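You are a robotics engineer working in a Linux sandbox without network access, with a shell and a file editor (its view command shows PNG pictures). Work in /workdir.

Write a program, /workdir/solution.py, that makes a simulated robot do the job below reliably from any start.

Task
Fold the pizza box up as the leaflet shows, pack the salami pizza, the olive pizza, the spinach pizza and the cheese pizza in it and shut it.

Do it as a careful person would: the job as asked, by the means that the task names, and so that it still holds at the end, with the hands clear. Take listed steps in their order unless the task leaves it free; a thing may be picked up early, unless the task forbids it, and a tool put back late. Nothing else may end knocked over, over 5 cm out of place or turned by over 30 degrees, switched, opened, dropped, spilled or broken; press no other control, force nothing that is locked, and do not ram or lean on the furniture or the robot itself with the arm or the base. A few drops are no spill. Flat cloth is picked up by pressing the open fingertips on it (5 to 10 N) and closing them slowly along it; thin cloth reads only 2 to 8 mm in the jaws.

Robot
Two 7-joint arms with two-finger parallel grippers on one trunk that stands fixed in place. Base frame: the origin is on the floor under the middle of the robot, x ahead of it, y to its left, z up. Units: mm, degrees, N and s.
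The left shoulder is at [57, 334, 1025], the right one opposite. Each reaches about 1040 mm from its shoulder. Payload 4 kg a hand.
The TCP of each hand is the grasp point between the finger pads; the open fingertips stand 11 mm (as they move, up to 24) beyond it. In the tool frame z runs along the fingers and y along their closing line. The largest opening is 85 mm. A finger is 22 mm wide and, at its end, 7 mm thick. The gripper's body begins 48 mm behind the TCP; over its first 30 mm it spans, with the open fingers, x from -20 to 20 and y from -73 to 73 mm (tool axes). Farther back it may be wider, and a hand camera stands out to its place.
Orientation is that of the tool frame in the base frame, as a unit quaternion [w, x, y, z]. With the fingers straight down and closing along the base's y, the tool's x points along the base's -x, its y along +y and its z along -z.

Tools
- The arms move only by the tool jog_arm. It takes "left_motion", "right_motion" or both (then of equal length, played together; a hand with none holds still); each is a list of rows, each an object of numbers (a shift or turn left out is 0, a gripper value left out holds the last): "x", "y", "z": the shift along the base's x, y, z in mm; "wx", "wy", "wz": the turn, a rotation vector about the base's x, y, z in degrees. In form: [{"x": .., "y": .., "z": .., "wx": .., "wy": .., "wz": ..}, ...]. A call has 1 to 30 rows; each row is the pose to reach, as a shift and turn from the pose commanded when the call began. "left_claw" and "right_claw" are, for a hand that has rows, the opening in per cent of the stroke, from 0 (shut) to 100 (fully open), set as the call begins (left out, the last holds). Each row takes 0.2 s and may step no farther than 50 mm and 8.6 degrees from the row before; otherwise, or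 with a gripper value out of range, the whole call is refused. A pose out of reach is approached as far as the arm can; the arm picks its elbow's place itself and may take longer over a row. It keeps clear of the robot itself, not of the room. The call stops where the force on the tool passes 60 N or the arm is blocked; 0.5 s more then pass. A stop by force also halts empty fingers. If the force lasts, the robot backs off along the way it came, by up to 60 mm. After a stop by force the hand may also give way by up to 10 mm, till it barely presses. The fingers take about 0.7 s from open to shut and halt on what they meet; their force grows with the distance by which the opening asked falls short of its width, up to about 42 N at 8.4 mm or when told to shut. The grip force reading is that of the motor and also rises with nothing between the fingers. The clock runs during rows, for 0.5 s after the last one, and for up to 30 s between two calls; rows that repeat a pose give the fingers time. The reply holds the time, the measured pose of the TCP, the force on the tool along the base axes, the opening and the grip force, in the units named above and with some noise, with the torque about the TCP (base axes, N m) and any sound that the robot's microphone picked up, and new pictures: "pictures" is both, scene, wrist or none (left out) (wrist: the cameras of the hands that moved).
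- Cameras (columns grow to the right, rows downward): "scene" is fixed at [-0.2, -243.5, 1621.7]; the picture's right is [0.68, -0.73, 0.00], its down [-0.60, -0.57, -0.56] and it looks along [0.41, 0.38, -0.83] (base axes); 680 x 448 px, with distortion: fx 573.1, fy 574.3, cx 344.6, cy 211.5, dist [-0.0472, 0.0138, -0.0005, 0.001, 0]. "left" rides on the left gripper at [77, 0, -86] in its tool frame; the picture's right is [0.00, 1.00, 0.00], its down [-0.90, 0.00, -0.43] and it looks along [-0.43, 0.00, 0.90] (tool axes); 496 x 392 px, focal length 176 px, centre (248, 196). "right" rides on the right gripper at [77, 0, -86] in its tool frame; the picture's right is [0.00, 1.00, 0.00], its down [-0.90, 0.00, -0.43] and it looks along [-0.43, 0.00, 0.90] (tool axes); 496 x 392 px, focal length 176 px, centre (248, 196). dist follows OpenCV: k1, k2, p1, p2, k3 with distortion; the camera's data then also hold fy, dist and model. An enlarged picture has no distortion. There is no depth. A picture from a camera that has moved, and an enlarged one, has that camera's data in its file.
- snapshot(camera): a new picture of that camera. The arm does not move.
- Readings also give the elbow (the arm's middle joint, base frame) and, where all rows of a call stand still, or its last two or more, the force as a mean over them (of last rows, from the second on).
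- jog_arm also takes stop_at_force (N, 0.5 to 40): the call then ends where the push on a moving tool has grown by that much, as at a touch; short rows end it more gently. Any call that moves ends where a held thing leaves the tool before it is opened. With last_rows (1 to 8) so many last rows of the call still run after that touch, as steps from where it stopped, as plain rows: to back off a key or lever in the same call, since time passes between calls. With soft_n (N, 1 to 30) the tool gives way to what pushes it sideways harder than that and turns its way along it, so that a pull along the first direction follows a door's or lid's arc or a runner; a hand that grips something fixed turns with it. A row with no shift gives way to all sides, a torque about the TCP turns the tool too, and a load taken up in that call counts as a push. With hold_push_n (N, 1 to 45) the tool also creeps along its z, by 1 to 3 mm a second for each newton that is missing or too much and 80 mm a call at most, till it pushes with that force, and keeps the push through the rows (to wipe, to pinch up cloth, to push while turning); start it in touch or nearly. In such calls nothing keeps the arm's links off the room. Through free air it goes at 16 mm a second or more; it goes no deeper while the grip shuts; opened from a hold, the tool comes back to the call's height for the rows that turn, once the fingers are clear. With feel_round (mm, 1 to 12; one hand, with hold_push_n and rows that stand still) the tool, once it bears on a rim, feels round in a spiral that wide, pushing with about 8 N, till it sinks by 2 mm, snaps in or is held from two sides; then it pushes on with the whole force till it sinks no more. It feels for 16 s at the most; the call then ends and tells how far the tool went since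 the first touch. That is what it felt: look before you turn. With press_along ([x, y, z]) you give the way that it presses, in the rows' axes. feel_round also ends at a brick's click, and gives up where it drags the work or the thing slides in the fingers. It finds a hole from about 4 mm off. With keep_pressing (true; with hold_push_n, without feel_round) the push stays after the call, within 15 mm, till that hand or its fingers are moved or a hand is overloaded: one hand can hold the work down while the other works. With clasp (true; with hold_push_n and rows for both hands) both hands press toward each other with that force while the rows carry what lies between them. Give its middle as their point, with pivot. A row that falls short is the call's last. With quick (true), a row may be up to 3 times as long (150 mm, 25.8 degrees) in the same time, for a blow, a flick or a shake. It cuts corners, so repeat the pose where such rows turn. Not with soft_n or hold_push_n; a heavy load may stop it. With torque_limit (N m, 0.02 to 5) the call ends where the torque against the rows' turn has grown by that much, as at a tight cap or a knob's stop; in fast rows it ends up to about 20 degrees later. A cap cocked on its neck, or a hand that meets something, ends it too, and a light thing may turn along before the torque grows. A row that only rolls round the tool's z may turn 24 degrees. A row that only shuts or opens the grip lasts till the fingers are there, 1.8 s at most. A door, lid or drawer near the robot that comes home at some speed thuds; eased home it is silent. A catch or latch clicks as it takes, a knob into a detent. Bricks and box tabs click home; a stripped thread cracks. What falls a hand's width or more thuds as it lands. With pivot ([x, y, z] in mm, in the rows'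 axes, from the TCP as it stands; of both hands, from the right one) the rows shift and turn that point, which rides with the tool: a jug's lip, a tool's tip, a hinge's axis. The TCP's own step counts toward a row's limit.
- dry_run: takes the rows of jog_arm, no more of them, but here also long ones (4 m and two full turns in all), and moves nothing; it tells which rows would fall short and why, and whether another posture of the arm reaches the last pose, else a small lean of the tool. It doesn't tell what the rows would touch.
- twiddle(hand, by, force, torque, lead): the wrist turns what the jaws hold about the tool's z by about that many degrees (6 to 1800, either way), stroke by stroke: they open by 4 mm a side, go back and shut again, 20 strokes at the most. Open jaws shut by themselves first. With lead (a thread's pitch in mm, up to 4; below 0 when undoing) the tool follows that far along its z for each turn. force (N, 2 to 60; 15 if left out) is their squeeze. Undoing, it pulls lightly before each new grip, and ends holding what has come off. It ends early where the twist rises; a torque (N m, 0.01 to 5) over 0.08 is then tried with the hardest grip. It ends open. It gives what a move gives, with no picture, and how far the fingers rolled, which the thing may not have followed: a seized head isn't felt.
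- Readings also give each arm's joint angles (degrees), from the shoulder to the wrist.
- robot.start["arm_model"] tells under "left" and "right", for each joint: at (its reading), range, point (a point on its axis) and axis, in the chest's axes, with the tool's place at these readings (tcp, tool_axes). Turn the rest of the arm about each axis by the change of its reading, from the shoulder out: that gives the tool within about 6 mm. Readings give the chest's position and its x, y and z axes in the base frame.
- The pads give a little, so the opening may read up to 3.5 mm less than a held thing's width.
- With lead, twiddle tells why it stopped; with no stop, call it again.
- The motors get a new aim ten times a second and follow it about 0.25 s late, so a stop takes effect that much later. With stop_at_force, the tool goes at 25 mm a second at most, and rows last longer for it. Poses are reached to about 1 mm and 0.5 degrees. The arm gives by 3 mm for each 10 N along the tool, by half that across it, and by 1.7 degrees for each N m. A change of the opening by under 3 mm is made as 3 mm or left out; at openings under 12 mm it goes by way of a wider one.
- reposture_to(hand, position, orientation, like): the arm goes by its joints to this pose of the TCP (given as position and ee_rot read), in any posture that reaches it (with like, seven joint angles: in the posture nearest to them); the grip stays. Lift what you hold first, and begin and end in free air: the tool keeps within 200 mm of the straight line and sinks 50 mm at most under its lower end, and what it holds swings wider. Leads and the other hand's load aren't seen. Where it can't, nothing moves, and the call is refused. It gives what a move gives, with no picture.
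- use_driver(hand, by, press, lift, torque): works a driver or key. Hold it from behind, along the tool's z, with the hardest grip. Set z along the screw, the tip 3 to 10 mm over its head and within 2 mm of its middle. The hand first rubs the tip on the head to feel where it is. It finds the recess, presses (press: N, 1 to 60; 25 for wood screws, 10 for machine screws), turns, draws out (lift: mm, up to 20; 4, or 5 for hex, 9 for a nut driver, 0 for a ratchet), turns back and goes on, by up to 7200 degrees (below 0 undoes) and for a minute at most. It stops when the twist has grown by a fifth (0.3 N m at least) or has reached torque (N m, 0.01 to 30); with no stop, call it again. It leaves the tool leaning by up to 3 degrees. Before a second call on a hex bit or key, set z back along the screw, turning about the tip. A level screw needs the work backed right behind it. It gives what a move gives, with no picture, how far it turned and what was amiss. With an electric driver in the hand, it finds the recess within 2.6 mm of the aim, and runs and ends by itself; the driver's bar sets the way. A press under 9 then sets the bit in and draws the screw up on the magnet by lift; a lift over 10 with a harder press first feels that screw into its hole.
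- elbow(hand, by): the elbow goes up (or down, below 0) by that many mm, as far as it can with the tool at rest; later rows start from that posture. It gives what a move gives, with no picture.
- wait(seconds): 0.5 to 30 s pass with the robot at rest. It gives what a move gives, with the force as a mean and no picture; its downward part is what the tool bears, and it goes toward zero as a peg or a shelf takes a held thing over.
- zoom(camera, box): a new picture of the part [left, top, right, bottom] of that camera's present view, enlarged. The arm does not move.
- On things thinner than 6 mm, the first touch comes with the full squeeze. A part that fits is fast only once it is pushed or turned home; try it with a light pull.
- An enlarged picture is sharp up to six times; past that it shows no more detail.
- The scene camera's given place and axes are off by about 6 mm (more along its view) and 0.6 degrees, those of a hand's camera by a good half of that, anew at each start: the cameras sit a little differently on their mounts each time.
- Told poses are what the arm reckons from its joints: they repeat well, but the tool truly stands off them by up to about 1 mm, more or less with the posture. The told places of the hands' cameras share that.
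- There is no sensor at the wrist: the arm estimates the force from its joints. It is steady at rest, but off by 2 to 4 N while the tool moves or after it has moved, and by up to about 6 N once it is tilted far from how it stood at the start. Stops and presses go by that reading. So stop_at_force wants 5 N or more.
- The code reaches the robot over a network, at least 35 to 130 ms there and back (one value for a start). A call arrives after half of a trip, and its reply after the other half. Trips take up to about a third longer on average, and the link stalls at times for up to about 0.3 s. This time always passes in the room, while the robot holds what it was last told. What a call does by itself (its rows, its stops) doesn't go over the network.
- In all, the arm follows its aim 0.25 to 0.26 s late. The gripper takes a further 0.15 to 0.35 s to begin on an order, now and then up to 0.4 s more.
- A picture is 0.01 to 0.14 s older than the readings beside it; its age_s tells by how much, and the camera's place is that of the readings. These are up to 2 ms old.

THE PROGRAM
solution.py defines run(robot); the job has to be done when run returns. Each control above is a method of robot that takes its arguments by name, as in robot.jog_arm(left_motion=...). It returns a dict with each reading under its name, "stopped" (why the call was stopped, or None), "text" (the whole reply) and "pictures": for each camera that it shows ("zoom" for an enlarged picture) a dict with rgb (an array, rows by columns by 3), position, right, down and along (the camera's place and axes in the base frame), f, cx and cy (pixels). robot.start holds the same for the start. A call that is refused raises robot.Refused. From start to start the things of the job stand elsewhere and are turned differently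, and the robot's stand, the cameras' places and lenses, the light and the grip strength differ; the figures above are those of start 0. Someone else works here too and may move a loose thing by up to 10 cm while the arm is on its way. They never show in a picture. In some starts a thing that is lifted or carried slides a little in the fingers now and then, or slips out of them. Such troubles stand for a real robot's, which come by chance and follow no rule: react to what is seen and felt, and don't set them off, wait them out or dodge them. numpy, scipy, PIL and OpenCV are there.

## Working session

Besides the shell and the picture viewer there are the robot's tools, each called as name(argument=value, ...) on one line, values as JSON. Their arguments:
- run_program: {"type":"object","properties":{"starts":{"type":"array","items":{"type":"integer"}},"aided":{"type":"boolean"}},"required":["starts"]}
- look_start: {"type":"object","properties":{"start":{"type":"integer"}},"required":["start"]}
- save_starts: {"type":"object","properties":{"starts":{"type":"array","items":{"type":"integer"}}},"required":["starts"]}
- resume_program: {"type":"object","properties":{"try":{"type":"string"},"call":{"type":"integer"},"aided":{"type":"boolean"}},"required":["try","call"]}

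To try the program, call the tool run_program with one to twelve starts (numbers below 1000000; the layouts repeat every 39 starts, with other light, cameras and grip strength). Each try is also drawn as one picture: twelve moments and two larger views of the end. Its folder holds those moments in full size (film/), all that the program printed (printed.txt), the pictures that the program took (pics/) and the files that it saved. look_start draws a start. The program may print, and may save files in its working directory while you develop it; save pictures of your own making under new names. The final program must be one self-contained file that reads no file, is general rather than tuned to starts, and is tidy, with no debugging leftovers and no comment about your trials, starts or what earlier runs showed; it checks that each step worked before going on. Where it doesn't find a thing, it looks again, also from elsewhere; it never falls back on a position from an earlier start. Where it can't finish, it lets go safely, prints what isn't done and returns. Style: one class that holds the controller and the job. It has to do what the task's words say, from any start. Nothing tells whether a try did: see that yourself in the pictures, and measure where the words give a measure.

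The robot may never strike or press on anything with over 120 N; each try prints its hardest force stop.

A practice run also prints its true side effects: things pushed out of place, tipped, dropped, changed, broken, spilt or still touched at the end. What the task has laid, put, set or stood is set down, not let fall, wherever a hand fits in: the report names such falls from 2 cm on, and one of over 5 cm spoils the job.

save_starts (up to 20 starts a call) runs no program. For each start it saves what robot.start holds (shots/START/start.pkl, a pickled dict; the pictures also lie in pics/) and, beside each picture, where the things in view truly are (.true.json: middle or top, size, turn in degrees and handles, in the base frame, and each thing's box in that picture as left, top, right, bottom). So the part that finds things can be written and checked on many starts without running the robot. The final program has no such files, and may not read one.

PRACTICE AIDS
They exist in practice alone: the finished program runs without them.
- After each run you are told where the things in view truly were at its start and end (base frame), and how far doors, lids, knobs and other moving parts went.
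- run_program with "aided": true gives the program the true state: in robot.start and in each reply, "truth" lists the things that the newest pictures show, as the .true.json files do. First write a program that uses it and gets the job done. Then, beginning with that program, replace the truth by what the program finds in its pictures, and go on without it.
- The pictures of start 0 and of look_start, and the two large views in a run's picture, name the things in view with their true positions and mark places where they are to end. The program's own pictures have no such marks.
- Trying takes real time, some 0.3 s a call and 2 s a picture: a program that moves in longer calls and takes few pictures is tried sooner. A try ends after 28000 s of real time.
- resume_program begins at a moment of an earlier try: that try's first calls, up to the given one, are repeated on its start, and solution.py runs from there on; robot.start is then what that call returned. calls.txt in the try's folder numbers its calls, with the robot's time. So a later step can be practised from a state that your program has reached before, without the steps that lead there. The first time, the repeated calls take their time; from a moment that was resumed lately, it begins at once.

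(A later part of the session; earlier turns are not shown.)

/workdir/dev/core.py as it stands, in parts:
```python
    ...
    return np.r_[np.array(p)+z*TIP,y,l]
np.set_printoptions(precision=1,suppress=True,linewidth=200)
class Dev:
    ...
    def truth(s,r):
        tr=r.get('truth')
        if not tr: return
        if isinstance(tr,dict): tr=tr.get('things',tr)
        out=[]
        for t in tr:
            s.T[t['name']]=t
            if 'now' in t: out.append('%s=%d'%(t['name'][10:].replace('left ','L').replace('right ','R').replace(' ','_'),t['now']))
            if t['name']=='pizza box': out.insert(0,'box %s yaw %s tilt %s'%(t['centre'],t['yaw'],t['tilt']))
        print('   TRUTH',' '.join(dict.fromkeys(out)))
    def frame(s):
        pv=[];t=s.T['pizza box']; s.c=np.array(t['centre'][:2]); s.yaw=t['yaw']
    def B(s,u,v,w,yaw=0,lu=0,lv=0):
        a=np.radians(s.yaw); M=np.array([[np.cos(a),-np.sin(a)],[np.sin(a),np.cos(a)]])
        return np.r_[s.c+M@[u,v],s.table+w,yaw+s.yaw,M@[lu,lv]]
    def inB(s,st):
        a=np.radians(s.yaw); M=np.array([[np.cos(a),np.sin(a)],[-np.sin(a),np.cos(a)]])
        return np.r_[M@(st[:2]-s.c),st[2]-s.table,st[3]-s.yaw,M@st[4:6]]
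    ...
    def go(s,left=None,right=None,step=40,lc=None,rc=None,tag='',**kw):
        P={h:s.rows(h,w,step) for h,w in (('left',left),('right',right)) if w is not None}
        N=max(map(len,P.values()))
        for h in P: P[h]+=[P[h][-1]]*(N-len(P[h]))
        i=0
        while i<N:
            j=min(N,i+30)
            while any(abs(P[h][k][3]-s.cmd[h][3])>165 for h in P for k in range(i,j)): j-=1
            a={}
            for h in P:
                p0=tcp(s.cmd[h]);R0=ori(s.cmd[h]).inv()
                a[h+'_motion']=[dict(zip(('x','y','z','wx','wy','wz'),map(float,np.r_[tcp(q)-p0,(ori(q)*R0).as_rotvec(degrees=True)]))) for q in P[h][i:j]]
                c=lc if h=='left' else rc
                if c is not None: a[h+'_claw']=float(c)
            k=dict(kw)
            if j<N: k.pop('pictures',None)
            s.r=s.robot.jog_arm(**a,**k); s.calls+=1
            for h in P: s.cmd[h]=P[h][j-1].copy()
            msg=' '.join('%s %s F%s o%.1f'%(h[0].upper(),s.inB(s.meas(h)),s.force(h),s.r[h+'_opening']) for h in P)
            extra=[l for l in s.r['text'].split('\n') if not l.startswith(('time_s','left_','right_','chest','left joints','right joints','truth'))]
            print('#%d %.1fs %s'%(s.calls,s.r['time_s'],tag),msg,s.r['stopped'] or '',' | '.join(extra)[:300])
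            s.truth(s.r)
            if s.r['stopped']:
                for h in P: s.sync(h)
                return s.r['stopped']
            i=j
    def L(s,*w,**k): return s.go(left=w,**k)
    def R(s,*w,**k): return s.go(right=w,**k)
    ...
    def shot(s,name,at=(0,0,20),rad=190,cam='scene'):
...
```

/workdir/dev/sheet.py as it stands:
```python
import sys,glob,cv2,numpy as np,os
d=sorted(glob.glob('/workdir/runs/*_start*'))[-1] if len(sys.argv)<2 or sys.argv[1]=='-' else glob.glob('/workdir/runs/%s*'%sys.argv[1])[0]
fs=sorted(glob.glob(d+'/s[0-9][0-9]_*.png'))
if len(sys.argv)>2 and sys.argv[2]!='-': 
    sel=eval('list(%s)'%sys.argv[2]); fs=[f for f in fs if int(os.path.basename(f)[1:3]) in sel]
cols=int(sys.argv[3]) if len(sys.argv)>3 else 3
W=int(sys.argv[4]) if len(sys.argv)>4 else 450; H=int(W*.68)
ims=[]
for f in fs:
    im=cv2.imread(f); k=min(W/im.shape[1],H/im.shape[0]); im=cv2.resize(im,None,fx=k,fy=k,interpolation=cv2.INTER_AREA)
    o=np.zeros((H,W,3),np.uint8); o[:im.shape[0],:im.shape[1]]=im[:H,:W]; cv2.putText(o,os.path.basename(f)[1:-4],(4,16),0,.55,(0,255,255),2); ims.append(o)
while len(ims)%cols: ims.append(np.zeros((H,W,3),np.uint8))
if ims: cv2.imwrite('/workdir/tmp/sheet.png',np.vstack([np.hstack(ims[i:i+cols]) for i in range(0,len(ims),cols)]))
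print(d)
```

```bash
cd /workdir; python3 - <<'E'
s=open('dev/core.py').read()
s=s.replace("np.set_printoptions(","""_log=open('log.txt','w')
def print(*a): _log.write(' '.join(map(str,a))+'\\n'); _log.flush()
PIV={'left side':(-91.5,0),'right side':(91.5,0),'back wall':(0,96.6),'front wall':(0,-96.6)}
CEN={'left side':(-115.6,0),'right side':(115.6,0),'back wall':(0,120.7),'front wall':(0,-120.7),'left back ear':(-115.6,120.2),'right back ear':(115.6,120.2),'left front ear':(-115.5,-122.5),'right front ear':(115.5,-122.5),'wall top':(0,-148),'inner wall':(0,-175.2),'lid':(0,236.4),'right lid wing':(106.3,239.3),'left lid wing':(-106.3,239.3)}
np.set_printoptions(""")
s=s.replace("""        out=[]
        for t in tr:
            s.T[t['name']]=t
            if 'now' in t: out.append('%s=%d'%(t['name'][10:].replace('left ','L').replace('right ','R').replace(' ','_'),t['now']))
            if t['name']=='pizza box': out.insert(0,'box %s yaw %s tilt %s'%(t['centre'],t['yaw'],t['tilt']))
        print('   TRUTH',' '.join(dict.fromkeys(out)))
""","""        out=[]; s.seen={t['name']:t for t in tr}
        for t in tr:
            o=s.T.get(t['name']); s.T[t['name']]=t
            if 'now' in t and (o['now'] if o else 0)!=t['now']: out.append('%s=%d'%(t['name'][10:].replace('left ','L').replace('right ','R').replace(' ','_'),t['now']))
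            if t['name']=='pizza box' and (not o or any(o[k]!=t[k] for k in ('centre','yaw','tilt'))): out.insert(0,'box %s yaw %s tilt %s'%(t['centre'],t['yaw'],t['tilt']))
        if out: print('      T:',' '.join(dict.fromkeys(out)))
""")
s=s.replace("""        pv=[];t=s.T['pizza box']; s.c=np.array(t['centre'][:2]); s.yaw=t['yaw']
""","""        A=[(0,0)];Q=[s.T['pizza box']['centre'][:2]]; flat=all(abs(t.get('now',0))<1 for t in s.T.values())
        for n,t in s.seen.items():
            if n[10:] in PIV: A.append(PIV[n[10:]]); Q.append(t['pivot'][:2])
            if flat and n[10:] in CEN: A.append(CEN[n[10:]]); Q.append(t['centre'][:2])
        A=np.array(A)@[1,1j]; Q=np.array(Q)@[1,1j]
        e=np.sum((Q-Q.mean())*np.conj(A-A.mean())) if len(A)>2 else np.exp(1j*np.radians(s.T['pizza box']['yaw'])); e/=abs(e)
        c=Q.mean()-e*A.mean(); s.c=np.array([c.real,c.imag]); s.yaw=np.degrees(np.angle(e)); print('frame',s.c,round(s.yaw,2))
""")
s=s.replace("s.r['stopped'] or '',' | '.join(extra)[:300])","' | '.join(extra).replace('the force on the tool changed by as much as was asked; the commanded pose now lies on the row\\'s line, as far along as the tool got','touch')[:200])")
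open('dev/core.py','w').write(s)
E
cat > dev/e1.py <<'E'
def run(robot):
    s=Dev(robot); s.frame(); B=s.B
    s.go(left=[B(-150,40,120,0)],right=[B(40,-200,200,180)],lc=0,rc=100)
    s.R(B(45,-30,150,180,0,20),B(45,-30,5,180,0,20))
    s.R(B(45,-30,150,180,0,20),B(45,-30,150,180,0,0),B(45,-30,0,180,0,0))
    s.R(B(45,-30,-20,180,0,0),step=3,stop_at_force=15,tag='hold')
    s.L(B(-162,0,60,0),B(-162,0,10,0))
    s.L(B(-162,0,-10,0),step=2,stop_at_force=6,tag='table')
    s.shot('a')
    w=s.inB(s.cmd['left'])[2]
    w=0.8
    s.L(B(-162,0,w,0),B(-162,0,w,0),B(-162,0,w,0))
    s.L(B(-140,0,w,0),step=2,stop_at_force=6,tag='edge')
    u0=s.inB(s.cmd['left'])[0]
    s.L(B(u0+.5,0,w,0),B(u0+.5,0,w,0),B(u0+.5,0,w,0))
    for a in (5,10,20,30,45,60):
        t=np.radians(a)
        s.L(*[B(u0+.5+48.1*(1-np.cos(t)),0,w+48.1*np.sin(t),0)]*3,step=4,tag='a%d'%a)
        if a in(10,45): s.shot('lift%d'%a)
E
python3 - <<'E'
s=open('/workdir/dev/e1.py').read()
s=s.replace("""    s.R(B(45,-30,150,180,0,20),B(45,-30,5,180,0,20))
    s.R(B(45,-30,150,180,0,20),B(45,-30,150,180,0,0),B(45,-30,0,180,0,0))
""","""    s.R(B(45,-30,150,180,0,0),B(45,-30,0,180,0,0))
""")
open('/workdir/dev/e1.py','w').write(s)
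E
cat dev/core.py dev/e1.py > solution.py; cat > dev/last.sh <<'E'
d=$(ls -d /workdir/runs/*_start* | sort -V | tail -1); cat $d/log.txt | tail -n ${1:-200}; python3 /workdir/dev/sheet.py - ${2:--} ${3:-3} ${4:-450}
E
chmod +x dev/last.sh; sed -i "s/d=sorted(glob.glob('\/workdir\/runs\/\*_start\*'))\[-1\]/d=max(glob.glob('\/workdir\/runs\/*_start*'),key=lambda f:int(os.path.basename(f).split('_')[0]))/" dev/sheet.py
```

```text
(no output)
```

run_program(starts=[18], aided=true)

```text
start 18: the program ran to its end; ended at 27 s after 18 calls; force stops 0; side effects: none; picture: runs/007_start18/film.png
truly, at the start (base frame, mm): pizza box middle [409.0, 117.0, 741.0], turned 10.0 degrees; salami pizza middle [366.0, -270.0, 760.0], turned -94.0 degrees; pizza box inside top [408.0, 119.0, 743.0], turned 10.0 degrees; olive pizza middle [367.0, -186.0, 760.0], turned -92.0 degrees; spinach pizza middle [480.0, -272.0, 760.0], turned -90.0 degrees; cheese pizza middle [481.0, -188.0, 760.0], turned -88.0 degrees; pizza box front wall middle [430.0, -2.0, 741.0], turned to -0.0 degrees (shut 90.0, open 0.0); pizza box wall top middle [435.0, -29.0, 741.0], turned to -0.0 degrees (shut 90.0, open 0.0); pizza box right front ear middle [544.0, 17.0, 741.0], turned to -0.0 degrees (shut 90.0, open 0.0); serving board middle [423.0, -229.0, 745.0], turned -91.0 degrees; pizza box right side middle [523.0, 138.0, 741.0], turned to 0.0 degrees (shut 90.0, open 0.0); pizza box inner wall middle [440.0, -55.0, 741.0], turned to 0.0 degrees (shut 90.0, open 0.0); green shaker lid middle [670.0, -200.0, 820.0], turned -90.0 degrees; pizza box left front ear middle [317.0, -24.0, 741.0], turned to -0.0 degrees (shut 90.0, open 0.0); pizza box left side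 middle [295.0, 96.0, 741.0], turned to 0.0 degrees (shut 90.0, open 0.0); leaflet middle [717.0, 64.0, 873.0], turned -86.0 degrees
truly, at the end (base frame, mm): pizza box middle [419.0, 120.0, 742.0], turned 11.0 degrees; salami pizza middle [366.0, -270.0, 760.0], turned -94.0 degrees; pizza box inside top [419.0, 122.0, 743.0], turned 11.0 degrees; olive pizza middle [367.0, -186.0, 760.0], turned -92.0 degrees; spinach pizza middle [480.0, -272.0, 760.0], turned -90.0 degrees; cheese pizza middle [481.0, -188.0, 760.0], turned -88.0 degrees; pizza box wall top middle [449.0, -25.0, 742.0], turned to -0.0 degrees (shut 90.0, open 0.0); pizza box front wall middle [443.0, 2.0, 742.0], turned to 0.0 degrees (shut 90.0, open 0.0); pizza box inner wall middle [454.0, -51.0, 742.0], turned to -0.0 degrees (shut 90.0, open 0.0); pizza box left side middle [306.0, 97.0, 742.0], turned to -0.0 degrees (shut 90.0, open 0.0); pizza box right front ear middle [557.0, 23.0, 742.0], turned to 0.0 degrees (shut 90.0, open 0.0); pizza box left front ear middle [331.0, -23.0, 742.0], turned to 0.0 degrees (shut 90.0, open 0.0); pizza box left back ear middle [282.0, 215.0, 742.0], turned to 0.0 degrees (shut 90.0, open 0.0); pizza box right side middle [533.0, 143.0, 742.0], turned to -0.0 degrees (shut 90.0, open 0.0); pizza box back wall middle [395.0, 239.0, 742.0], turned to -0.0 degrees (shut 90.0, open 0.0); serving board middle [423.0, -229.0, 745.0], turned -91.0 degrees
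truly, parts that move: pizza box front wall turns from 90 (shut) to 0 (open) degrees: -0 at the start, -0 to -0 on the way, 0 at the end; pizza box wall top turns from 90 (shut) to 0 (open) degrees: -0 at the start, -0 to -0 on the way, -0 at the end; pizza box right front ear turns from 90 (shut) to 0 (open) degrees: -0 at the start, -0 to -0 on the way, 0 at the end; pizza box right side turns from 90 (shut) to 0 (open) degrees: 0 at the start, 0 to 0 on the way, -0 at the end; pizza box inner wall turns from 90 (shut) to 0 (open) degrees: 0 at the start, 0 to 0 on the way, -0 at the end; pizza box left front ear turns from 90 (shut) to 0 (open) degrees: -0 at the start, -0 to -0 on the way, 0 at the end; pizza box left side turns from 90 (shut) to 0 (open) degrees: 0 at the start, 0 to 0 on the way, -0 at the end; pizza box left back ear turns from 90 (shut) to 0 (open) degrees: 0 at the start, 0 to 0 on the way, 0 at the end
```

```bash
cd /workdir; dev/last.sh
```

```text
      T: box [409.0, 117.0, 741.0] yaw 10.0 tilt 0
frame [408.9 117. ] 10.22
#1 2.9s  L [-150.    39.6  120.1   -0.1   -0.    -0.1] F[ 1.4  1.1 -0.1] o0.0 R [  14.4 -309.8  222.3   67.2    0.3    0.2] F[-2.4  0.6 -2.4] o85.2 right hand out of reach, approached as far as the arm can: row 11 (row 11: joint 6, 7 at its end (1 is at the shoulder); short by 3.0 mm and 3.0 degrees)
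#2 3.6s  L [-150.1   39.6  120.    -0.1   -0.1   -0.1] F[ 1.3  1.1 -0.3] o0.0 R [  13.5 -308.9  222.4   67.7    0.3    0.2] F[-1.2  1.4 -0.9] o85.2 right hand out of reach, approached as far as the arm can: row 1 (row 1: joint 6, 7 at its end (1 is at the shoulder); short by 7.0 mm and 7.0 degrees)
#3 6.2s  R [  18.6 -138.7   21.9   67.7    0.3    0.2] F[-0.7  1.7  0.3] o85.2 
#4 8.2s hold R [  18.6 -139.1    2.1   67.7    0.3    0.2] F[-2.3  2.3  0.3] o85.2 
#5 9.5s  L [-162.    -0.6   10.2   -0.1   -0.1    0. ] F[1.4 0.8 1. ] o0.0 
#6 11.6s table L [-162.2   -0.4   -0.1   -0.1   -0.1    0. ] F[1.9 0.9 0.3] o0.0 stopped in row 7 (left hand): touch
#7 shot 1 a
#8 12.9s  L [-162.     0.3    0.2   -0.1   -0.    -0.1] F[ 1.9  0.2 -1. ] o0.0 
#9 15.7s edge L [-139.8    0.3    0.3   -0.1   -0.1   -0.1] F[ 0.3 -0.4 -0.5] o0.0 
      T: box [419.0, 120.0, 742.0] yaw 11.0 tilt 0
#10 16.9s  L [-139.8    0.4    0.2   -0.1   -0.    -0.1] F[ 0.6 -0.3 -0.4] o0.0 
#11 18.3s a5 L [-138.7    0.3    4.8   -0.1   -0.    -0.1] F[ 0.5  0.  -1.1] o0.0 
#12 19.7s a10 L [-138.4    0.3    8.9   -0.1   -0.1   -0.1] F[ 0.4 -0.2 -0.8] o0.0 
#13 shot 2 lift10
#14 21.4s a20 L [-136.2    0.4   17.5   -0.1   -0.    -0.1] F[0.5 0.2 0.2] o0.0 
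#15 23.0s a30 L [-133.     0.    24.8   -0.1   -0.    -0.1] F[ 0.6 -0.9  0.3] o0.0 
#16 24.8s a45 L [-125.9    0.1   34.6   -0.1   -0.    -0.1] F[ 0.6 -0.6 -1. ] o0.0 
#17 shot 3 lift45
#18 26.8s a60 L [-115.     0.4   42.    -0.1   -0.    -0.1] F[ 1.4  1.  -0.5] o0.0 
/workdir/runs/007_start18
```

View /workdir/tmp/sheet.png

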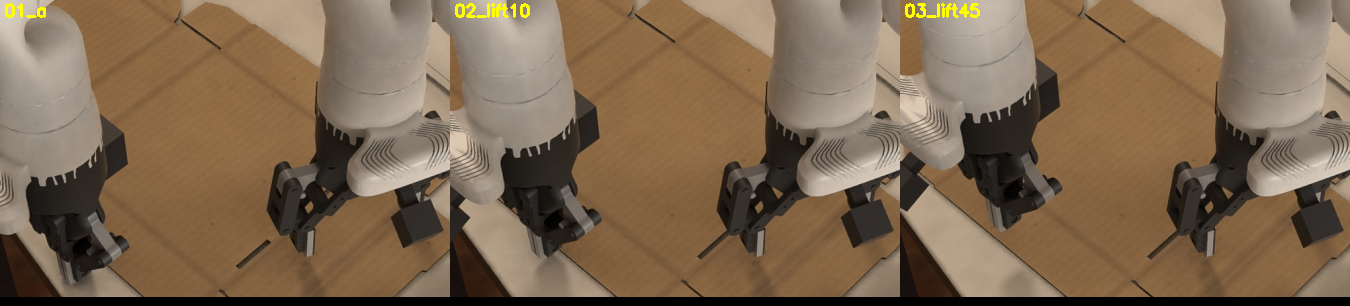

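```bash
cd /workdir
cat > dev/e2.py <<'E'
def run(robot):
    s=Dev(robot); s.frame(); P={}
    # right camera looks horizontally along +y at the left hand
    s.go(left=[[450,200,900,0,0,0]],right=[[450,-130,940,-90,0,64.5]],lc=0,rc=100)
    def pic(n):
        r=robot.zoom(camera='right',box=[148,50,348,258]); p=r['pictures']['zoom']; P[n]=(p,r['left_position'],r['left_ee_rot'],r['left_opening'])
        s.n+=1; cv2.imwrite('s%02d_%s.png'%(s.n,n),p['rgb'][:,:,::-1])
    for y,c in ((0,0),(90,0),(90,100),(90,50),(270,30)):
        s.L([450,200,900,y,0,0],[450,200,900,y,0,0],[450,200,900,y,0,0],[450,200,900,y,0,0],[450,200,900,y,0,0],lc=c); pic('y%d_c%d'%(y,c))
    pickle.dump(P,open('P.pkl','wb'))
E
sed -i 's/\[450,-130,940,-90,0,64.5\]/[450,-100,930,90-360,0,64.5]/' dev/e2.py
python3 - <<'E'
s=open('/workdir/dev/e2.py').read()
s=s.replace("s.go(left=[[450,200,900,0,0,0]],right=[[450,-100,930,90-360,0,64.5]],lc=0,rc=100)","s.go(left=[[450,200,900,0,0,0]],right=[[450,-100,1000,-90,0,0],[450,-30,1000,-90,0,90],[450,-30,930,-90,0,100]],lc=0,rc=100)")
s=s.replace("s.go(left=[[450,200,900,0,0,0]],right=[[450,-100,1000,-90,0,0],[450,-30,1000,-90,0,90],[450,-30,930,-90,0,100]],lc=0,rc=100)","s.go(left=[[450,200,900,0,0,0]],right=[[450,-100,1000,-90,0,0],[450,-10,950,-90,0,90]],lc=0,rc=100)")
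s=s.replace("[148,50,348,258]","[128,10,368,200]")
open('/workdir/dev/e2.py','w').write(s)
E
cat dev/core.py dev/e2.py > solution.py
```

```text
(no output)
```

run_program(starts=[18], aided=true)

```text
start 18: the program crashed; ended at 7 s after 3 calls; force stops 0; side effects: none; picture: runs/008_start18/film.png
truly, at the start (base frame, mm): pizza box middle [409.0, 117.0, 741.0], turned 10.0 degrees; salami pizza middle [366.0, -270.0, 760.0], turned -94.0 degrees; pizza box inside top [408.0, 119.0, 743.0], turned 10.0 degrees; olive pizza middle [367.0, -186.0, 760.0], turned -92.0 degrees; spinach pizza middle [480.0, -272.0, 760.0], turned -90.0 degrees; cheese pizza middle [481.0, -188.0, 760.0], turned -88.0 degrees; pizza box front wall middle [430.0, -2.0, 741.0], turned to -0.0 degrees (shut 90.0, open 0.0); pizza box wall top middle [435.0, -29.0, 741.0], turned to -0.0 degrees (shut 90.0, open 0.0); pizza box right front ear middle [544.0, 17.0, 741.0], turned to -0.0 degrees (shut 90.0, open 0.0); serving board middle [423.0, -229.0, 745.0], turned -91.0 degrees; pizza box right side middle [523.0, 138.0, 741.0], turned to 0.0 degrees (shut 90.0, open 0.0); pizza box inner wall middle [440.0, -55.0, 741.0], turned to 0.0 degrees (shut 90.0, open 0.0); green shaker lid middle [670.0, -200.0, 820.0], turned -90.0 degrees; pizza box left front ear middle [317.0, -24.0, 741.0], turned to -0.0 degrees (shut 90.0, open 0.0); pizza box left side middle [295.0, 96.0, 741.0], turned to 0.0 degrees (shut 90.0, open 0.0); leaflet middle [717.0, 64.0, 873.0], turned -86.0 degrees
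truly, at the end (base frame, mm): pizza box middle [409.0, 117.0, 741.0], turned 10.0 degrees; salami pizza middle [366.0, -270.0, 760.0], turned -94.0 degrees; pizza box inside top [408.0, 119.0, 743.0], turned 10.0 degrees; olive pizza middle [367.0, -186.0, 760.0], turned -92.0 degrees; spinach pizza middle [480.0, -272.0, 760.0], turned -90.0 degrees; cheese pizza middle [481.0, -188.0, 760.0], turned -88.0 degrees; pizza box back wall middle [387.0, 236.0, 741.0], turned to -0.0 degrees (shut 90.0, open 0.0); pizza box right back ear middle [501.0, 256.0, 741.0], turned to 0.0 degrees (shut 90.0, open 0.0); pizza box right side middle [523.0, 138.0, 741.0], turned to 0.0 degrees (shut 90.0, open 0.0); pizza box wall top middle [435.0, -29.0, 741.0], turned to -0.0 degrees (shut 90.0, open 0.0); pizza box inner wall middle [440.0, -55.0, 741.0], turned to 0.0 degrees (shut 90.0, open 0.0); pizza box front wall middle [430.0, -2.0, 741.0], turned to -0.0 degrees (shut 90.0, open 0.0); pizza box right front ear middle [544.0, 17.0, 741.0], turned to -0.0 degrees (shut 90.0, open 0.0); pizza box left front ear middle [317.0, -24.0, 741.0], turned to -0.0 degrees (shut 90.0, open 0.0); pizza box lid middle [367.0, 350.0, 741.0], turned to 0.0 degrees (shut 90.0, open 0.0); pizza box right lid wing middle [470.0, 372.0, 741.0], turned to 0.0 degrees (shut 90.0, open 0.0)
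truly, parts that move: pizza box front wall turns from 90 (shut) to 0 (open) degrees: -0 at the start, -0 to -0 on the way, -0 at the end; pizza box wall top turns from 90 (shut) to 0 (open) degrees: -0 at the start, -0 to -0 on the way, -0 at the end; pizza box right front ear turns from 90 (shut) to 0 (open) degrees: -0 at the start, -0 to -0 on the way, -0 at the end; pizza box right side turns from 90 (shut) to 0 (open) degrees: 0 at the start, 0 to 0 on the way, 0 at the end; pizza box inner wall turns from 90 (shut) to 0 (open) degrees: 0 at the start, 0 to 0 on the way, 0 at the end; pizza box left front ear turns from 90 (shut) to 0 (open) degrees: -0 at the start, -0 to -0 on the way, -0 at the end; pizza box left side turns from 90 (shut) to 0 (open) degrees: 0 at the start, 0 to 0 on the way, 0 at the end; pizza box back wall turns from 90 (shut) to 0 (open) degrees: -0 at the start, -0 to -0 on the way, -0 at the end
Traceback (most recent call last):
  File "solution.py", line 108, in run
    s.L([450,200,900,y,0,0],[450,200,900,y,0,0],[450,200,900,y,0,0],[450,200,900,y,0,0],[450,200,900,y,0,0],lc=c); pic('y%d_c%d'%(y,c))
                                                                                                                   ~~~^^^^^^^^^^^^^^^^^
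  File "solution.py", line 105, in pic
    r=robot.zoom(camera='right',box=[128,10,368,200]); p=r['pictures']['zoom']; P[n]=(p,r['left_position'],r['left_ee_rot'],r['left_opening'])
                                                                                        ~^^^^^^^^^^^^^^^^^
KeyError: 'left_position'
```

```bash
cd /workdir; dev/last.sh
```

```text
      T: box [409.0, 117.0, 741.0] yaw 10.0 tilt 0
frame [408.9 117. ] 10.22
#1 5.4s  L [ 54.8  74.1 160.5 -10.3  -0.1  -0.1] F[ 0.4  0.  -0.4] o0.0 R [  18.2 -132.3  210.3 -100.2   16.1   88.5] F[ 3.3  7.9 -4.6] o85.2 
#2 7.0s  L [ 54.7  74.1 160.4 -10.3  -0.1  -0.1] F[ 0.5  0.3 -0.5] o0.0 
/workdir/runs/008_start18
```

View /workdir/tmp/sheet.png

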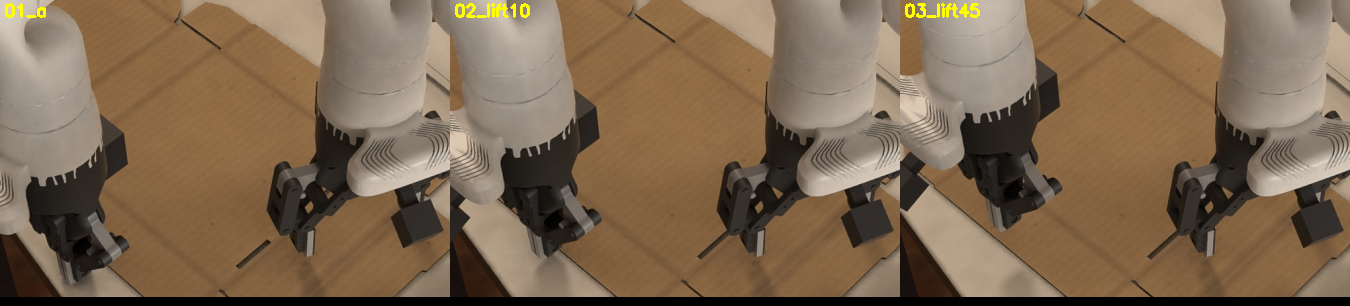

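```bash
cd /workdir; sed -i "s/P\[n\]=(p,r\['left_position'\],r\['left_ee_rot'\],r\['left_opening'\])/r=s.r; P[n]=(p,r['left_position'],r['left_ee_rot'],r['left_opening'])/; s/\[128,10,368,200\]/[108,0,388,220]/" dev/e2.py; cat dev/core.py dev/e2.py > solution.py; sed -i 's/^ims=\[\]/ims=[]; cv2.imwrite("\/workdir\/tmp\/sheet.png",np.zeros((8,8,3),np.uint8))/' dev/sheet.py
cat > tmp/hand.py <<'E'
import pickle,cv2,numpy as np,glob,os
d=max(glob.glob('/workdir/runs/*_start*'),key=lambda f:int(os.path.basename(f).split('_')[0]))
P=pickle.load(open(d+'/P.pkl','rb')); ims=[]
for n,(p,pos,q,o) in list(P.items())[:4]:
    sc=2.; a,b=np.meshgrid(np.arange(-120,120,1/sc),np.arange(230,-40,-1/sc))
    X=np.stack([pos[0]+a,pos[1]+0*a,pos[2]+b],-1)
    dd=X-p['position']; z=dd@p['along']; x=(dd@p['right']/z*p['f']+p['cx']).astype('f4'); y=(dd@p['down']/z*p['f']+p['cy']).astype('f4')
    im=np.ascontiguousarray((255*(cv2.remap(p['rgb'],x,y,cv2.INTER_CUBIC)[:,:,::-1]/255.)**.6).astype('u1'))
    for t in range(-100,101,20): xx=int((t+120)*sc); cv2.line(im,(xx,530),(xx,540),(0,0,255)); cv2.putText(im,str(t),(xx-10,526),0,.33,(0,0,255))
    for t in range(-20,221,20): yy=int((230-t)*sc); cv2.line(im,(0,yy),(10,yy),(0,0,255)); cv2.putText(im,str(t),(12,yy+4),0,.33,(0,0,255))
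    ims.append(im); print(n,o,p['position'])
cv2.imwrite('tmp/a.png',np.hstack(ims))
E
```

```text
(no output)
```

run_program(starts=[18], aided=true)

```text
start 18: the program ran to its end; ended at 23 s after 12 calls; force stops 0; side effects: none; picture: runs/009_start18/film.png
truly, at the start (base frame, mm): pizza box middle [409.0, 117.0, 741.0], turned 10.0 degrees; salami pizza middle [366.0, -270.0, 760.0], turned -94.0 degrees; pizza box inside top [408.0, 119.0, 743.0], turned 10.0 degrees; olive pizza middle [367.0, -186.0, 760.0], turned -92.0 degrees; spinach pizza middle [480.0, -272.0, 760.0], turned -90.0 degrees; cheese pizza middle [481.0, -188.0, 760.0], turned -88.0 degrees; pizza box front wall middle [430.0, -2.0, 741.0], turned to -0.0 degrees (shut 90.0, open 0.0); pizza box wall top middle [435.0, -29.0, 741.0], turned to -0.0 degrees (shut 90.0, open 0.0); pizza box right front ear middle [544.0, 17.0, 741.0], turned to -0.0 degrees (shut 90.0, open 0.0); serving board middle [423.0, -229.0, 745.0], turned -91.0 degrees; pizza box right side middle [523.0, 138.0, 741.0], turned to 0.0 degrees (shut 90.0, open 0.0); pizza box inner wall middle [440.0, -55.0, 741.0], turned to 0.0 degrees (shut 90.0, open 0.0); green shaker lid middle [670.0, -200.0, 820.0], turned -90.0 degrees; pizza box left front ear middle [317.0, -24.0, 741.0], turned to -0.0 degrees (shut 90.0, open 0.0); pizza box left side middle [295.0, 96.0, 741.0], turned to 0.0 degrees (shut 90.0, open 0.0); leaflet middle [717.0, 64.0, 873.0], turned -86.0 degrees
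truly, at the end (base frame, mm): pizza box middle [409.0, 117.0, 741.0], turned 10.0 degrees; salami pizza middle [366.0, -270.0, 760.0], turned -94.0 degrees; pizza box inside top [408.0, 119.0, 743.0], turned 10.0 degrees; olive pizza middle [367.0, -186.0, 760.0], turned -92.0 degrees; spinach pizza middle [480.0, -272.0, 760.0], turned -90.0 degrees; cheese pizza middle [481.0, -188.0, 760.0], turned -88.0 degrees; pizza box back wall middle [387.0, 236.0, 741.0], turned to -0.0 degrees (shut 90.0, open 0.0); pizza box right back ear middle [501.0, 256.0, 741.0], turned to 0.0 degrees (shut 90.0, open 0.0); pizza box right side middle [523.0, 138.0, 741.0], turned to 0.0 degrees (shut 90.0, open 0.0); pizza box wall top middle [435.0, -29.0, 741.0], turned to -0.0 degrees (shut 90.0, open 0.0); pizza box inner wall middle [440.0, -55.0, 741.0], turned to 0.0 degrees (shut 90.0, open 0.0); pizza box front wall middle [430.0, -2.0, 741.0], turned to -0.0 degrees (shut 90.0, open 0.0); pizza box right front ear middle [544.0, 17.0, 741.0], turned to -0.0 degrees (shut 90.0, open 0.0); pizza box left front ear middle [317.0, -24.0, 741.0], turned to -0.0 degrees (shut 90.0, open 0.0); pizza box lid middle [367.0, 350.0, 741.0], turned to 0.0 degrees (shut 90.0, open 0.0); pizza box right lid wing middle [470.0, 372.0, 741.0], turned to 0.0 degrees (shut 90.0, open 0.0)
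truly, parts that move: pizza box front wall turns from 90 (shut) to 0 (open) degrees: -0 at the start, -0 to -0 on the way, -0 at the end; pizza box wall top turns from 90 (shut) to 0 (open) degrees: -0 at the start, -0 to -0 on the way, -0 at the end; pizza box right front ear turns from 90 (shut) to 0 (open) degrees: -0 at the start, -0 to -0 on the way, -0 at the end; pizza box right side turns from 90 (shut) to 0 (open) degrees: 0 at the start, 0 to 0 on the way, 0 at the end; pizza box inner wall turns from 90 (shut) to 0 (open) degrees: 0 at the start, 0 to 0 on the way, 0 at the end; pizza box left front ear turns from 90 (shut) to 0 (open) degrees: -0 at the start, -0 to -0 on the way, -0 at the end; pizza box left side turns from 90 (shut) to 0 (open) degrees: 0 at the start, 0 to 0 on the way, 0 at the end; pizza box back wall turns from 90 (shut) to 0 (open) degrees: -0 at the start, -0 to -0 on the way, -0 at the end
```

```bash
cd /workdir; python3 tmp/hand.py
```

```text
y0_c0 0.0 [ 449.1 -120.2 1027.3]
y90_c0 0.0 [ 449.1 -120.2 1027.2]
y90_c100 85.2 [ 449.1 -120.2 1027.2]
y90_c50 42.4 [ 449.1 -120.2 1027.2]
```

View /workdir/tmp/a.png

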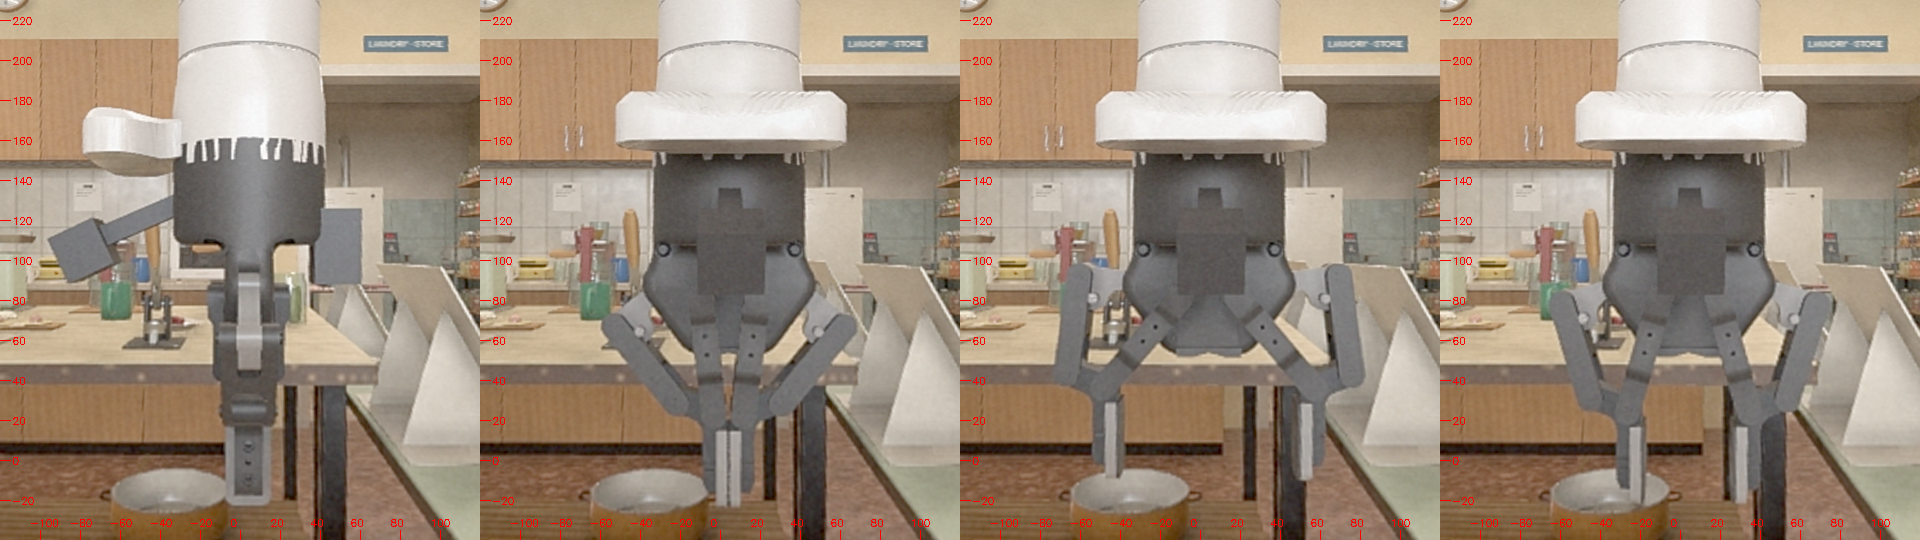

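```bash
cd /workdir
cat > dev/e1.py <<'E'
def run(robot):
    s=Dev(robot); s.frame(); B=s.B
    s.go(left=[B(-150,40,120,0)],right=[B(40,-200,200,-180)],lc=0,rc=100)
    s.R(B(45,0,150,-180,0,0),B(45,0,0,-180,0,0))
    s.R(B(45,0,-20,-180,0,0),step=3,stop_at_force=20,tag='hold')
    s.L(B(-162,0,60,0),B(-162,0,10,0))
    w=0.8
    s.L(B(-162,0,w,0),B(-162,0,w,0),B(-162,0,w,0))
    s.L(B(-140,0,w,0),step=2,stop_at_force=6,tag='edge')
    u0=s.inB(s.cmd['left'])[0]
    s.L(B(u0+.5,0,w,0),B(u0+.5,0,w,0),B(u0+.5,0,w,0))
    for a in (5,10,20,30,45,60):
        t=np.radians(a)
        s.L(*[B(u0+.5+48.1*(1-np.cos(t)),0,w+48.1*np.sin(t),0)]*3,step=4,tag='a%d'%a)
        if a in(10,45): s.shot('lift%d'%a)
    for u in (-120,-110,-100,-90,-80):
        s.L(*[B(u,0,30,0)]*3,step=5,tag='u%d'%u)
    s.shot('over')
    s.L(*[B(-140,0,30,0)]*3,step=5,tag='back')
    s.shot('rel')
    s.L(*[B(-140,0,30,0)]*20,step=5,tag='back')
E
cat dev/core.py dev/e1.py > solution.py
```

```text
(no output)
```

run_program(starts=[18], aided=true)

```text
start 18: the program ran to its end; ended at 42 s after 25 calls; force stops 0; side effects: pizza box is still touched; picture: runs/010_start18/film.png
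truly, at the start (base frame, mm): pizza box middle [409.0, 117.0, 741.0], turned 10.0 degrees; salami pizza middle [366.0, -270.0, 760.0], turned -94.0 degrees; pizza box inside top [408.0, 119.0, 743.0], turned 10.0 degrees; olive pizza middle [367.0, -186.0, 760.0], turned -92.0 degrees; spinach pizza middle [480.0, -272.0, 760.0], turned -90.0 degrees; cheese pizza middle [481.0, -188.0, 760.0], turned -88.0 degrees; pizza box front wall middle [430.0, -2.0, 741.0], turned to -0.0 degrees (shut 90.0, open 0.0); pizza box wall top middle [435.0, -29.0, 741.0], turned to -0.0 degrees (shut 90.0, open 0.0); pizza box right front ear middle [544.0, 17.0, 741.0], turned to -0.0 degrees (shut 90.0, open 0.0); serving board middle [423.0, -229.0, 745.0], turned -91.0 degrees; pizza box right side middle [523.0, 138.0, 741.0], turned to 0.0 degrees (shut 90.0, open 0.0); pizza box inner wall middle [440.0, -55.0, 741.0], turned to 0.0 degrees (shut 90.0, open 0.0); green shaker lid middle [670.0, -200.0, 820.0], turned -90.0 degrees; pizza box left front ear middle [317.0, -24.0, 741.0], turned to -0.0 degrees (shut 90.0, open 0.0); pizza box left side middle [295.0, 96.0, 741.0], turned to 0.0 degrees (shut 90.0, open 0.0); leaflet middle [717.0, 64.0, 873.0], turned -86.0 degrees
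truly, at the end (base frame, mm): pizza box middle [412.0, 119.0, 741.0], turned 10.0 degrees; salami pizza middle [366.0, -270.0, 760.0], turned -94.0 degrees; pizza box inside top [411.0, 120.0, 743.0], turned 10.0 degrees; olive pizza middle [367.0, -186.0, 760.0], turned -92.0 degrees; spinach pizza middle [480.0, -272.0, 760.0], turned -90.0 degrees; cheese pizza middle [481.0, -188.0, 760.0], turned -88.0 degrees; pizza box left side middle [298.0, 98.0, 741.0], turned to -0.0 degrees (shut 90.0, open 0.0); pizza box right side middle [526.0, 139.0, 742.0], turned to 0.0 degrees (shut 90.0, open 0.0); pizza box back wall middle [390.0, 238.0, 741.0], turned to -0.0 degrees (shut 90.0, open 0.0); pizza box front wall middle [433.0, 0.0, 742.0], turned to 0.0 degrees (shut 90.0, open 0.0); pizza box left front ear middle [320.0, -22.0, 742.0], turned to 0.0 degrees (shut 90.0, open 0.0); pizza box left back ear middle [277.0, 217.0, 742.0], turned to 0.0 degrees (shut 90.0, open 0.0); pizza box right back ear middle [504.0, 257.0, 742.0], turned to 0.0 degrees (shut 90.0, open 0.0); pizza box right front ear middle [547.0, 19.0, 742.0], turned to 0.0 degrees (shut 90.0, open 0.0); pizza box wall top middle [438.0, -27.0, 742.0], turned to -0.0 degrees (shut 90.0, open 0.0); pizza box inner wall middle [443.0, -54.0, 742.0], turned to -0.0 degrees (shut 90.0, open 0.0)
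truly, parts that move: pizza box front wall turns from 90 (shut) to 0 (open) degrees: -0 at the start, -0 to -0 on the way, 0 at the end; pizza box wall top turns from 90 (shut) to 0 (open) degrees: -0 at the start, -0 to -0 on the way, -0 at the end; pizza box right front ear turns from 90 (shut) to 0 (open) degrees: -0 at the start, -0 to -0 on the way, 0 at the end; pizza box right side turns from 90 (shut) to 0 (open) degrees: 0 at the start, 0 to 0 on the way, 0 at the end; pizza box inner wall turns from 90 (shut) to 0 (open) degrees: 0 at the start, 0 to 0 on the way, -0 at the end; pizza box left front ear turns from 90 (shut) to 0 (open) degrees: -0 at the start, -0 to -0 on the way, 0 at the end; pizza box left side turns from 90 (shut) to 0 (open) degrees: 0 at the start, 0 to 0 on the way, -0 at the end; pizza box left back ear turns from 90 (shut) to 0 (open) degrees: 0 at the start, 0 to 0 on the way, 0 at the end
```

```bash
cd /workdir; dev/last.sh 200 - 4 400
```

```text
      T: box [409.0, 117.0, 741.0] yaw 10.0 tilt 0
frame [408.9 117. ] 10.22
#1 5.0s  L [-149.9   39.7  120.6   -0.1    0.1   -0. ] F[ 1.5  1.  -0.4] o0.0 R [  39.1 -207.9  201.4 -172.6   -0.1    0.1] F[-1.3  1.9  0.2] o85.2 
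#2 5.8s  L [-149.9   39.6  120.7   -0.1    0.1   -0. ] F[ 1.4  1.1 -0.4] o0.0 R [  40.5 -199.8  200.  -179.9   -0.1    0.1] F[-1.5  0.4 -2.3] o85.2 
#3 8.5s  R [  44.8    0.6   -0.4 -179.7   -0.1    0.1] F[-2.9  1.   0.3] o85.2 
#4 10.5s hold R [  45.7   -0.1  -11.1 -179.8    0.1   -0. ] F[-5.  -2.9 14.4] o85.6 
#5 11.9s  L [-162.6   -0.7    9.9   -0.1    0.     0. ] F[ 0.6 -0.2 -0.9] o0.0 
#6 13.1s  L [-162.9    0.1    0.8   -0.1    0.1   -0. ] F[ 1.1 -0.4 -0.8] o0.0 
#7 15.7s edge L [-147.9    0.6    0.7   -0.2   -0.2    0.1] F[ 1.2 -0.   0. ] o0.0 stopped in row 10 (left hand): touch
      T: box [412.0, 119.0, 741.0] yaw 10.0 tilt 0
#8 16.9s  L [-147.3   -0.6    0.7    0.3    0.2   -0.2] F[-0.3  0.6  0.1] o0.0 
#9 18.3s a5 L [-147.7   -0.2    4.5    0.3    0.2   -0.2] F[-0.2  0.7 -1.6] o0.0 
#10 19.7s a10 L [-146.9   -0.9    9.2    0.3    0.2   -0.2] F[ 0.6  0.4 -1. ] o0.0 
#11 shot 1 lift10
#12 21.4s a20 L [-143.9   -0.5   17.6    0.3    0.2   -0.2] F[ 0.9 -0.4 -0.1] o0.0 
#13 23.0s a30 L [-140.9   -0.6   24.8    0.3    0.2   -0.2] F[ 0.1 -0.9 -0.2] o0.0 
#14 24.8s a45 L [-134.1   -0.2   35.3    0.3    0.2   -0.2] F[ 0.6 -0.6 -1.1] o0.0 
#15 shot 2 lift45
#16 26.8s a60 L [-123.4   -0.7   42.4    0.3    0.2   -0.2] F[ 1.2  1.1 -0.4] o0.0 
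#17 28.4s u-120 L [-120.4   -0.1   30.5    0.3    0.2   -0.2] F[ 0.5  1.  -0.3] o0.0 
#18 29.7s u-110 L [-110.6   -0.6   30.5    0.3    0.2   -0.2] F[0.3 1.3 0.2] o0.0 
#19 31.1s u-100 L [-100.4   -0.3   30.2    0.3    0.2   -0.2] F[-0.1  0.1 -0.1] o0.0 
#20 32.5s u-90 L [-89.9  -0.5  30.2   0.3   0.2  -0.2] F[-0.9  0.9 -0.3] o0.0 
#21 33.9s u-80 L [-80.6   0.1  30.4   0.3   0.2  -0.2] F[-0.5  1.   0.3] o0.0 
#22 shot 3 over
#23 37.4s back L [-139.9   -0.4   30.7    0.3    0.2   -0.2] F[ 0.9 -0.5  0.3] o0.0 
#24 shot 4 rel
#25 42.1s back L [-139.8   -0.3   30.6    0.3    0.2   -0.2] F[ 0.6 -0.4  0.4] o0.0 
/workdir/runs/010_start18
```

View /workdir/tmp/sheet.png

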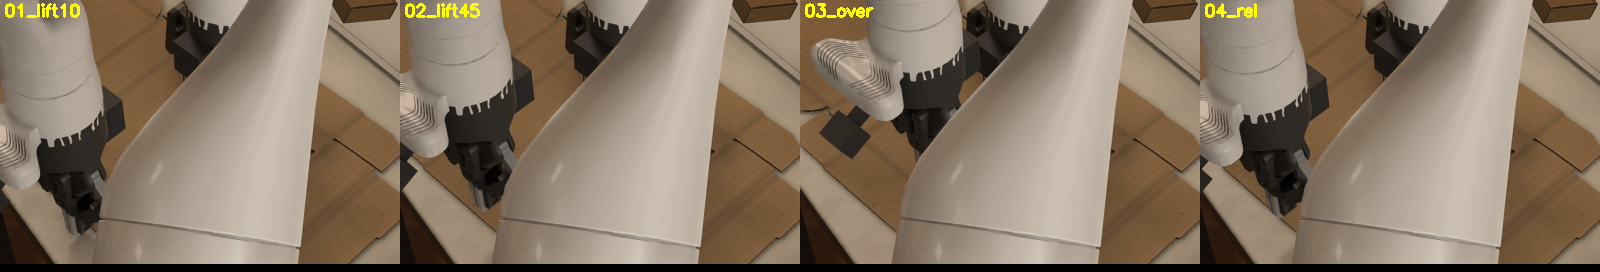

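```bash
cd /workdir; cat > dev/e1.py <<'E'
def run(robot):
    s=Dev(robot); s.frame(); B=s.B
    s.go(left=[B(-150,40,120,0)],right=[B(40,-200,200,-180)],lc=0,rc=100)
    s.R(B(45,0,150,-180,0,0),B(45,0,0,-180,0,0))
    for w in (-8,-11,-14,-17,-20,-23):
        s.R(*[B(45,0,w,-180,0,0)]*4,step=3,tag='hold%d'%w)
    s.L(B(-162,0,60,0),B(-162,0,10,0))
    w=0.8
    s.L(B(-154,0,w,0),B(-154,0,w,0),B(-154,0,w,0))
    for u in (-151,-150,-149,-148,-147):
        s.L(*[B(u,0,w,0)]*4,tag='edge%d'%u)
    u0=-147
    for a in (5,10,20,30,45,60):
        t=np.radians(a)
        s.L(*[B(u0+48.1*(1-np.cos(t)),0,w+48.1*np.sin(t),0)]*3,step=4,tag='a%d'%a)
        if a in(10,45): s.shot('lift%d'%a,cam='left')
    for u in (-120,-110,-100,-90,-80):
        s.L(*[B(u,0,30,0)]*3,step=5,tag='u%d'%u)
    s.shot('over',cam='left')
    s.L(*[B(-140,0,30,0)]*3,step=5,tag='back')
    s.shot('rel',cam='left')
    s.L(*[B(-140,0,30,0)]*20,step=5,tag='back')
E
cat dev/core.py dev/e1.py > solution.py
```

```text
(no output)
```

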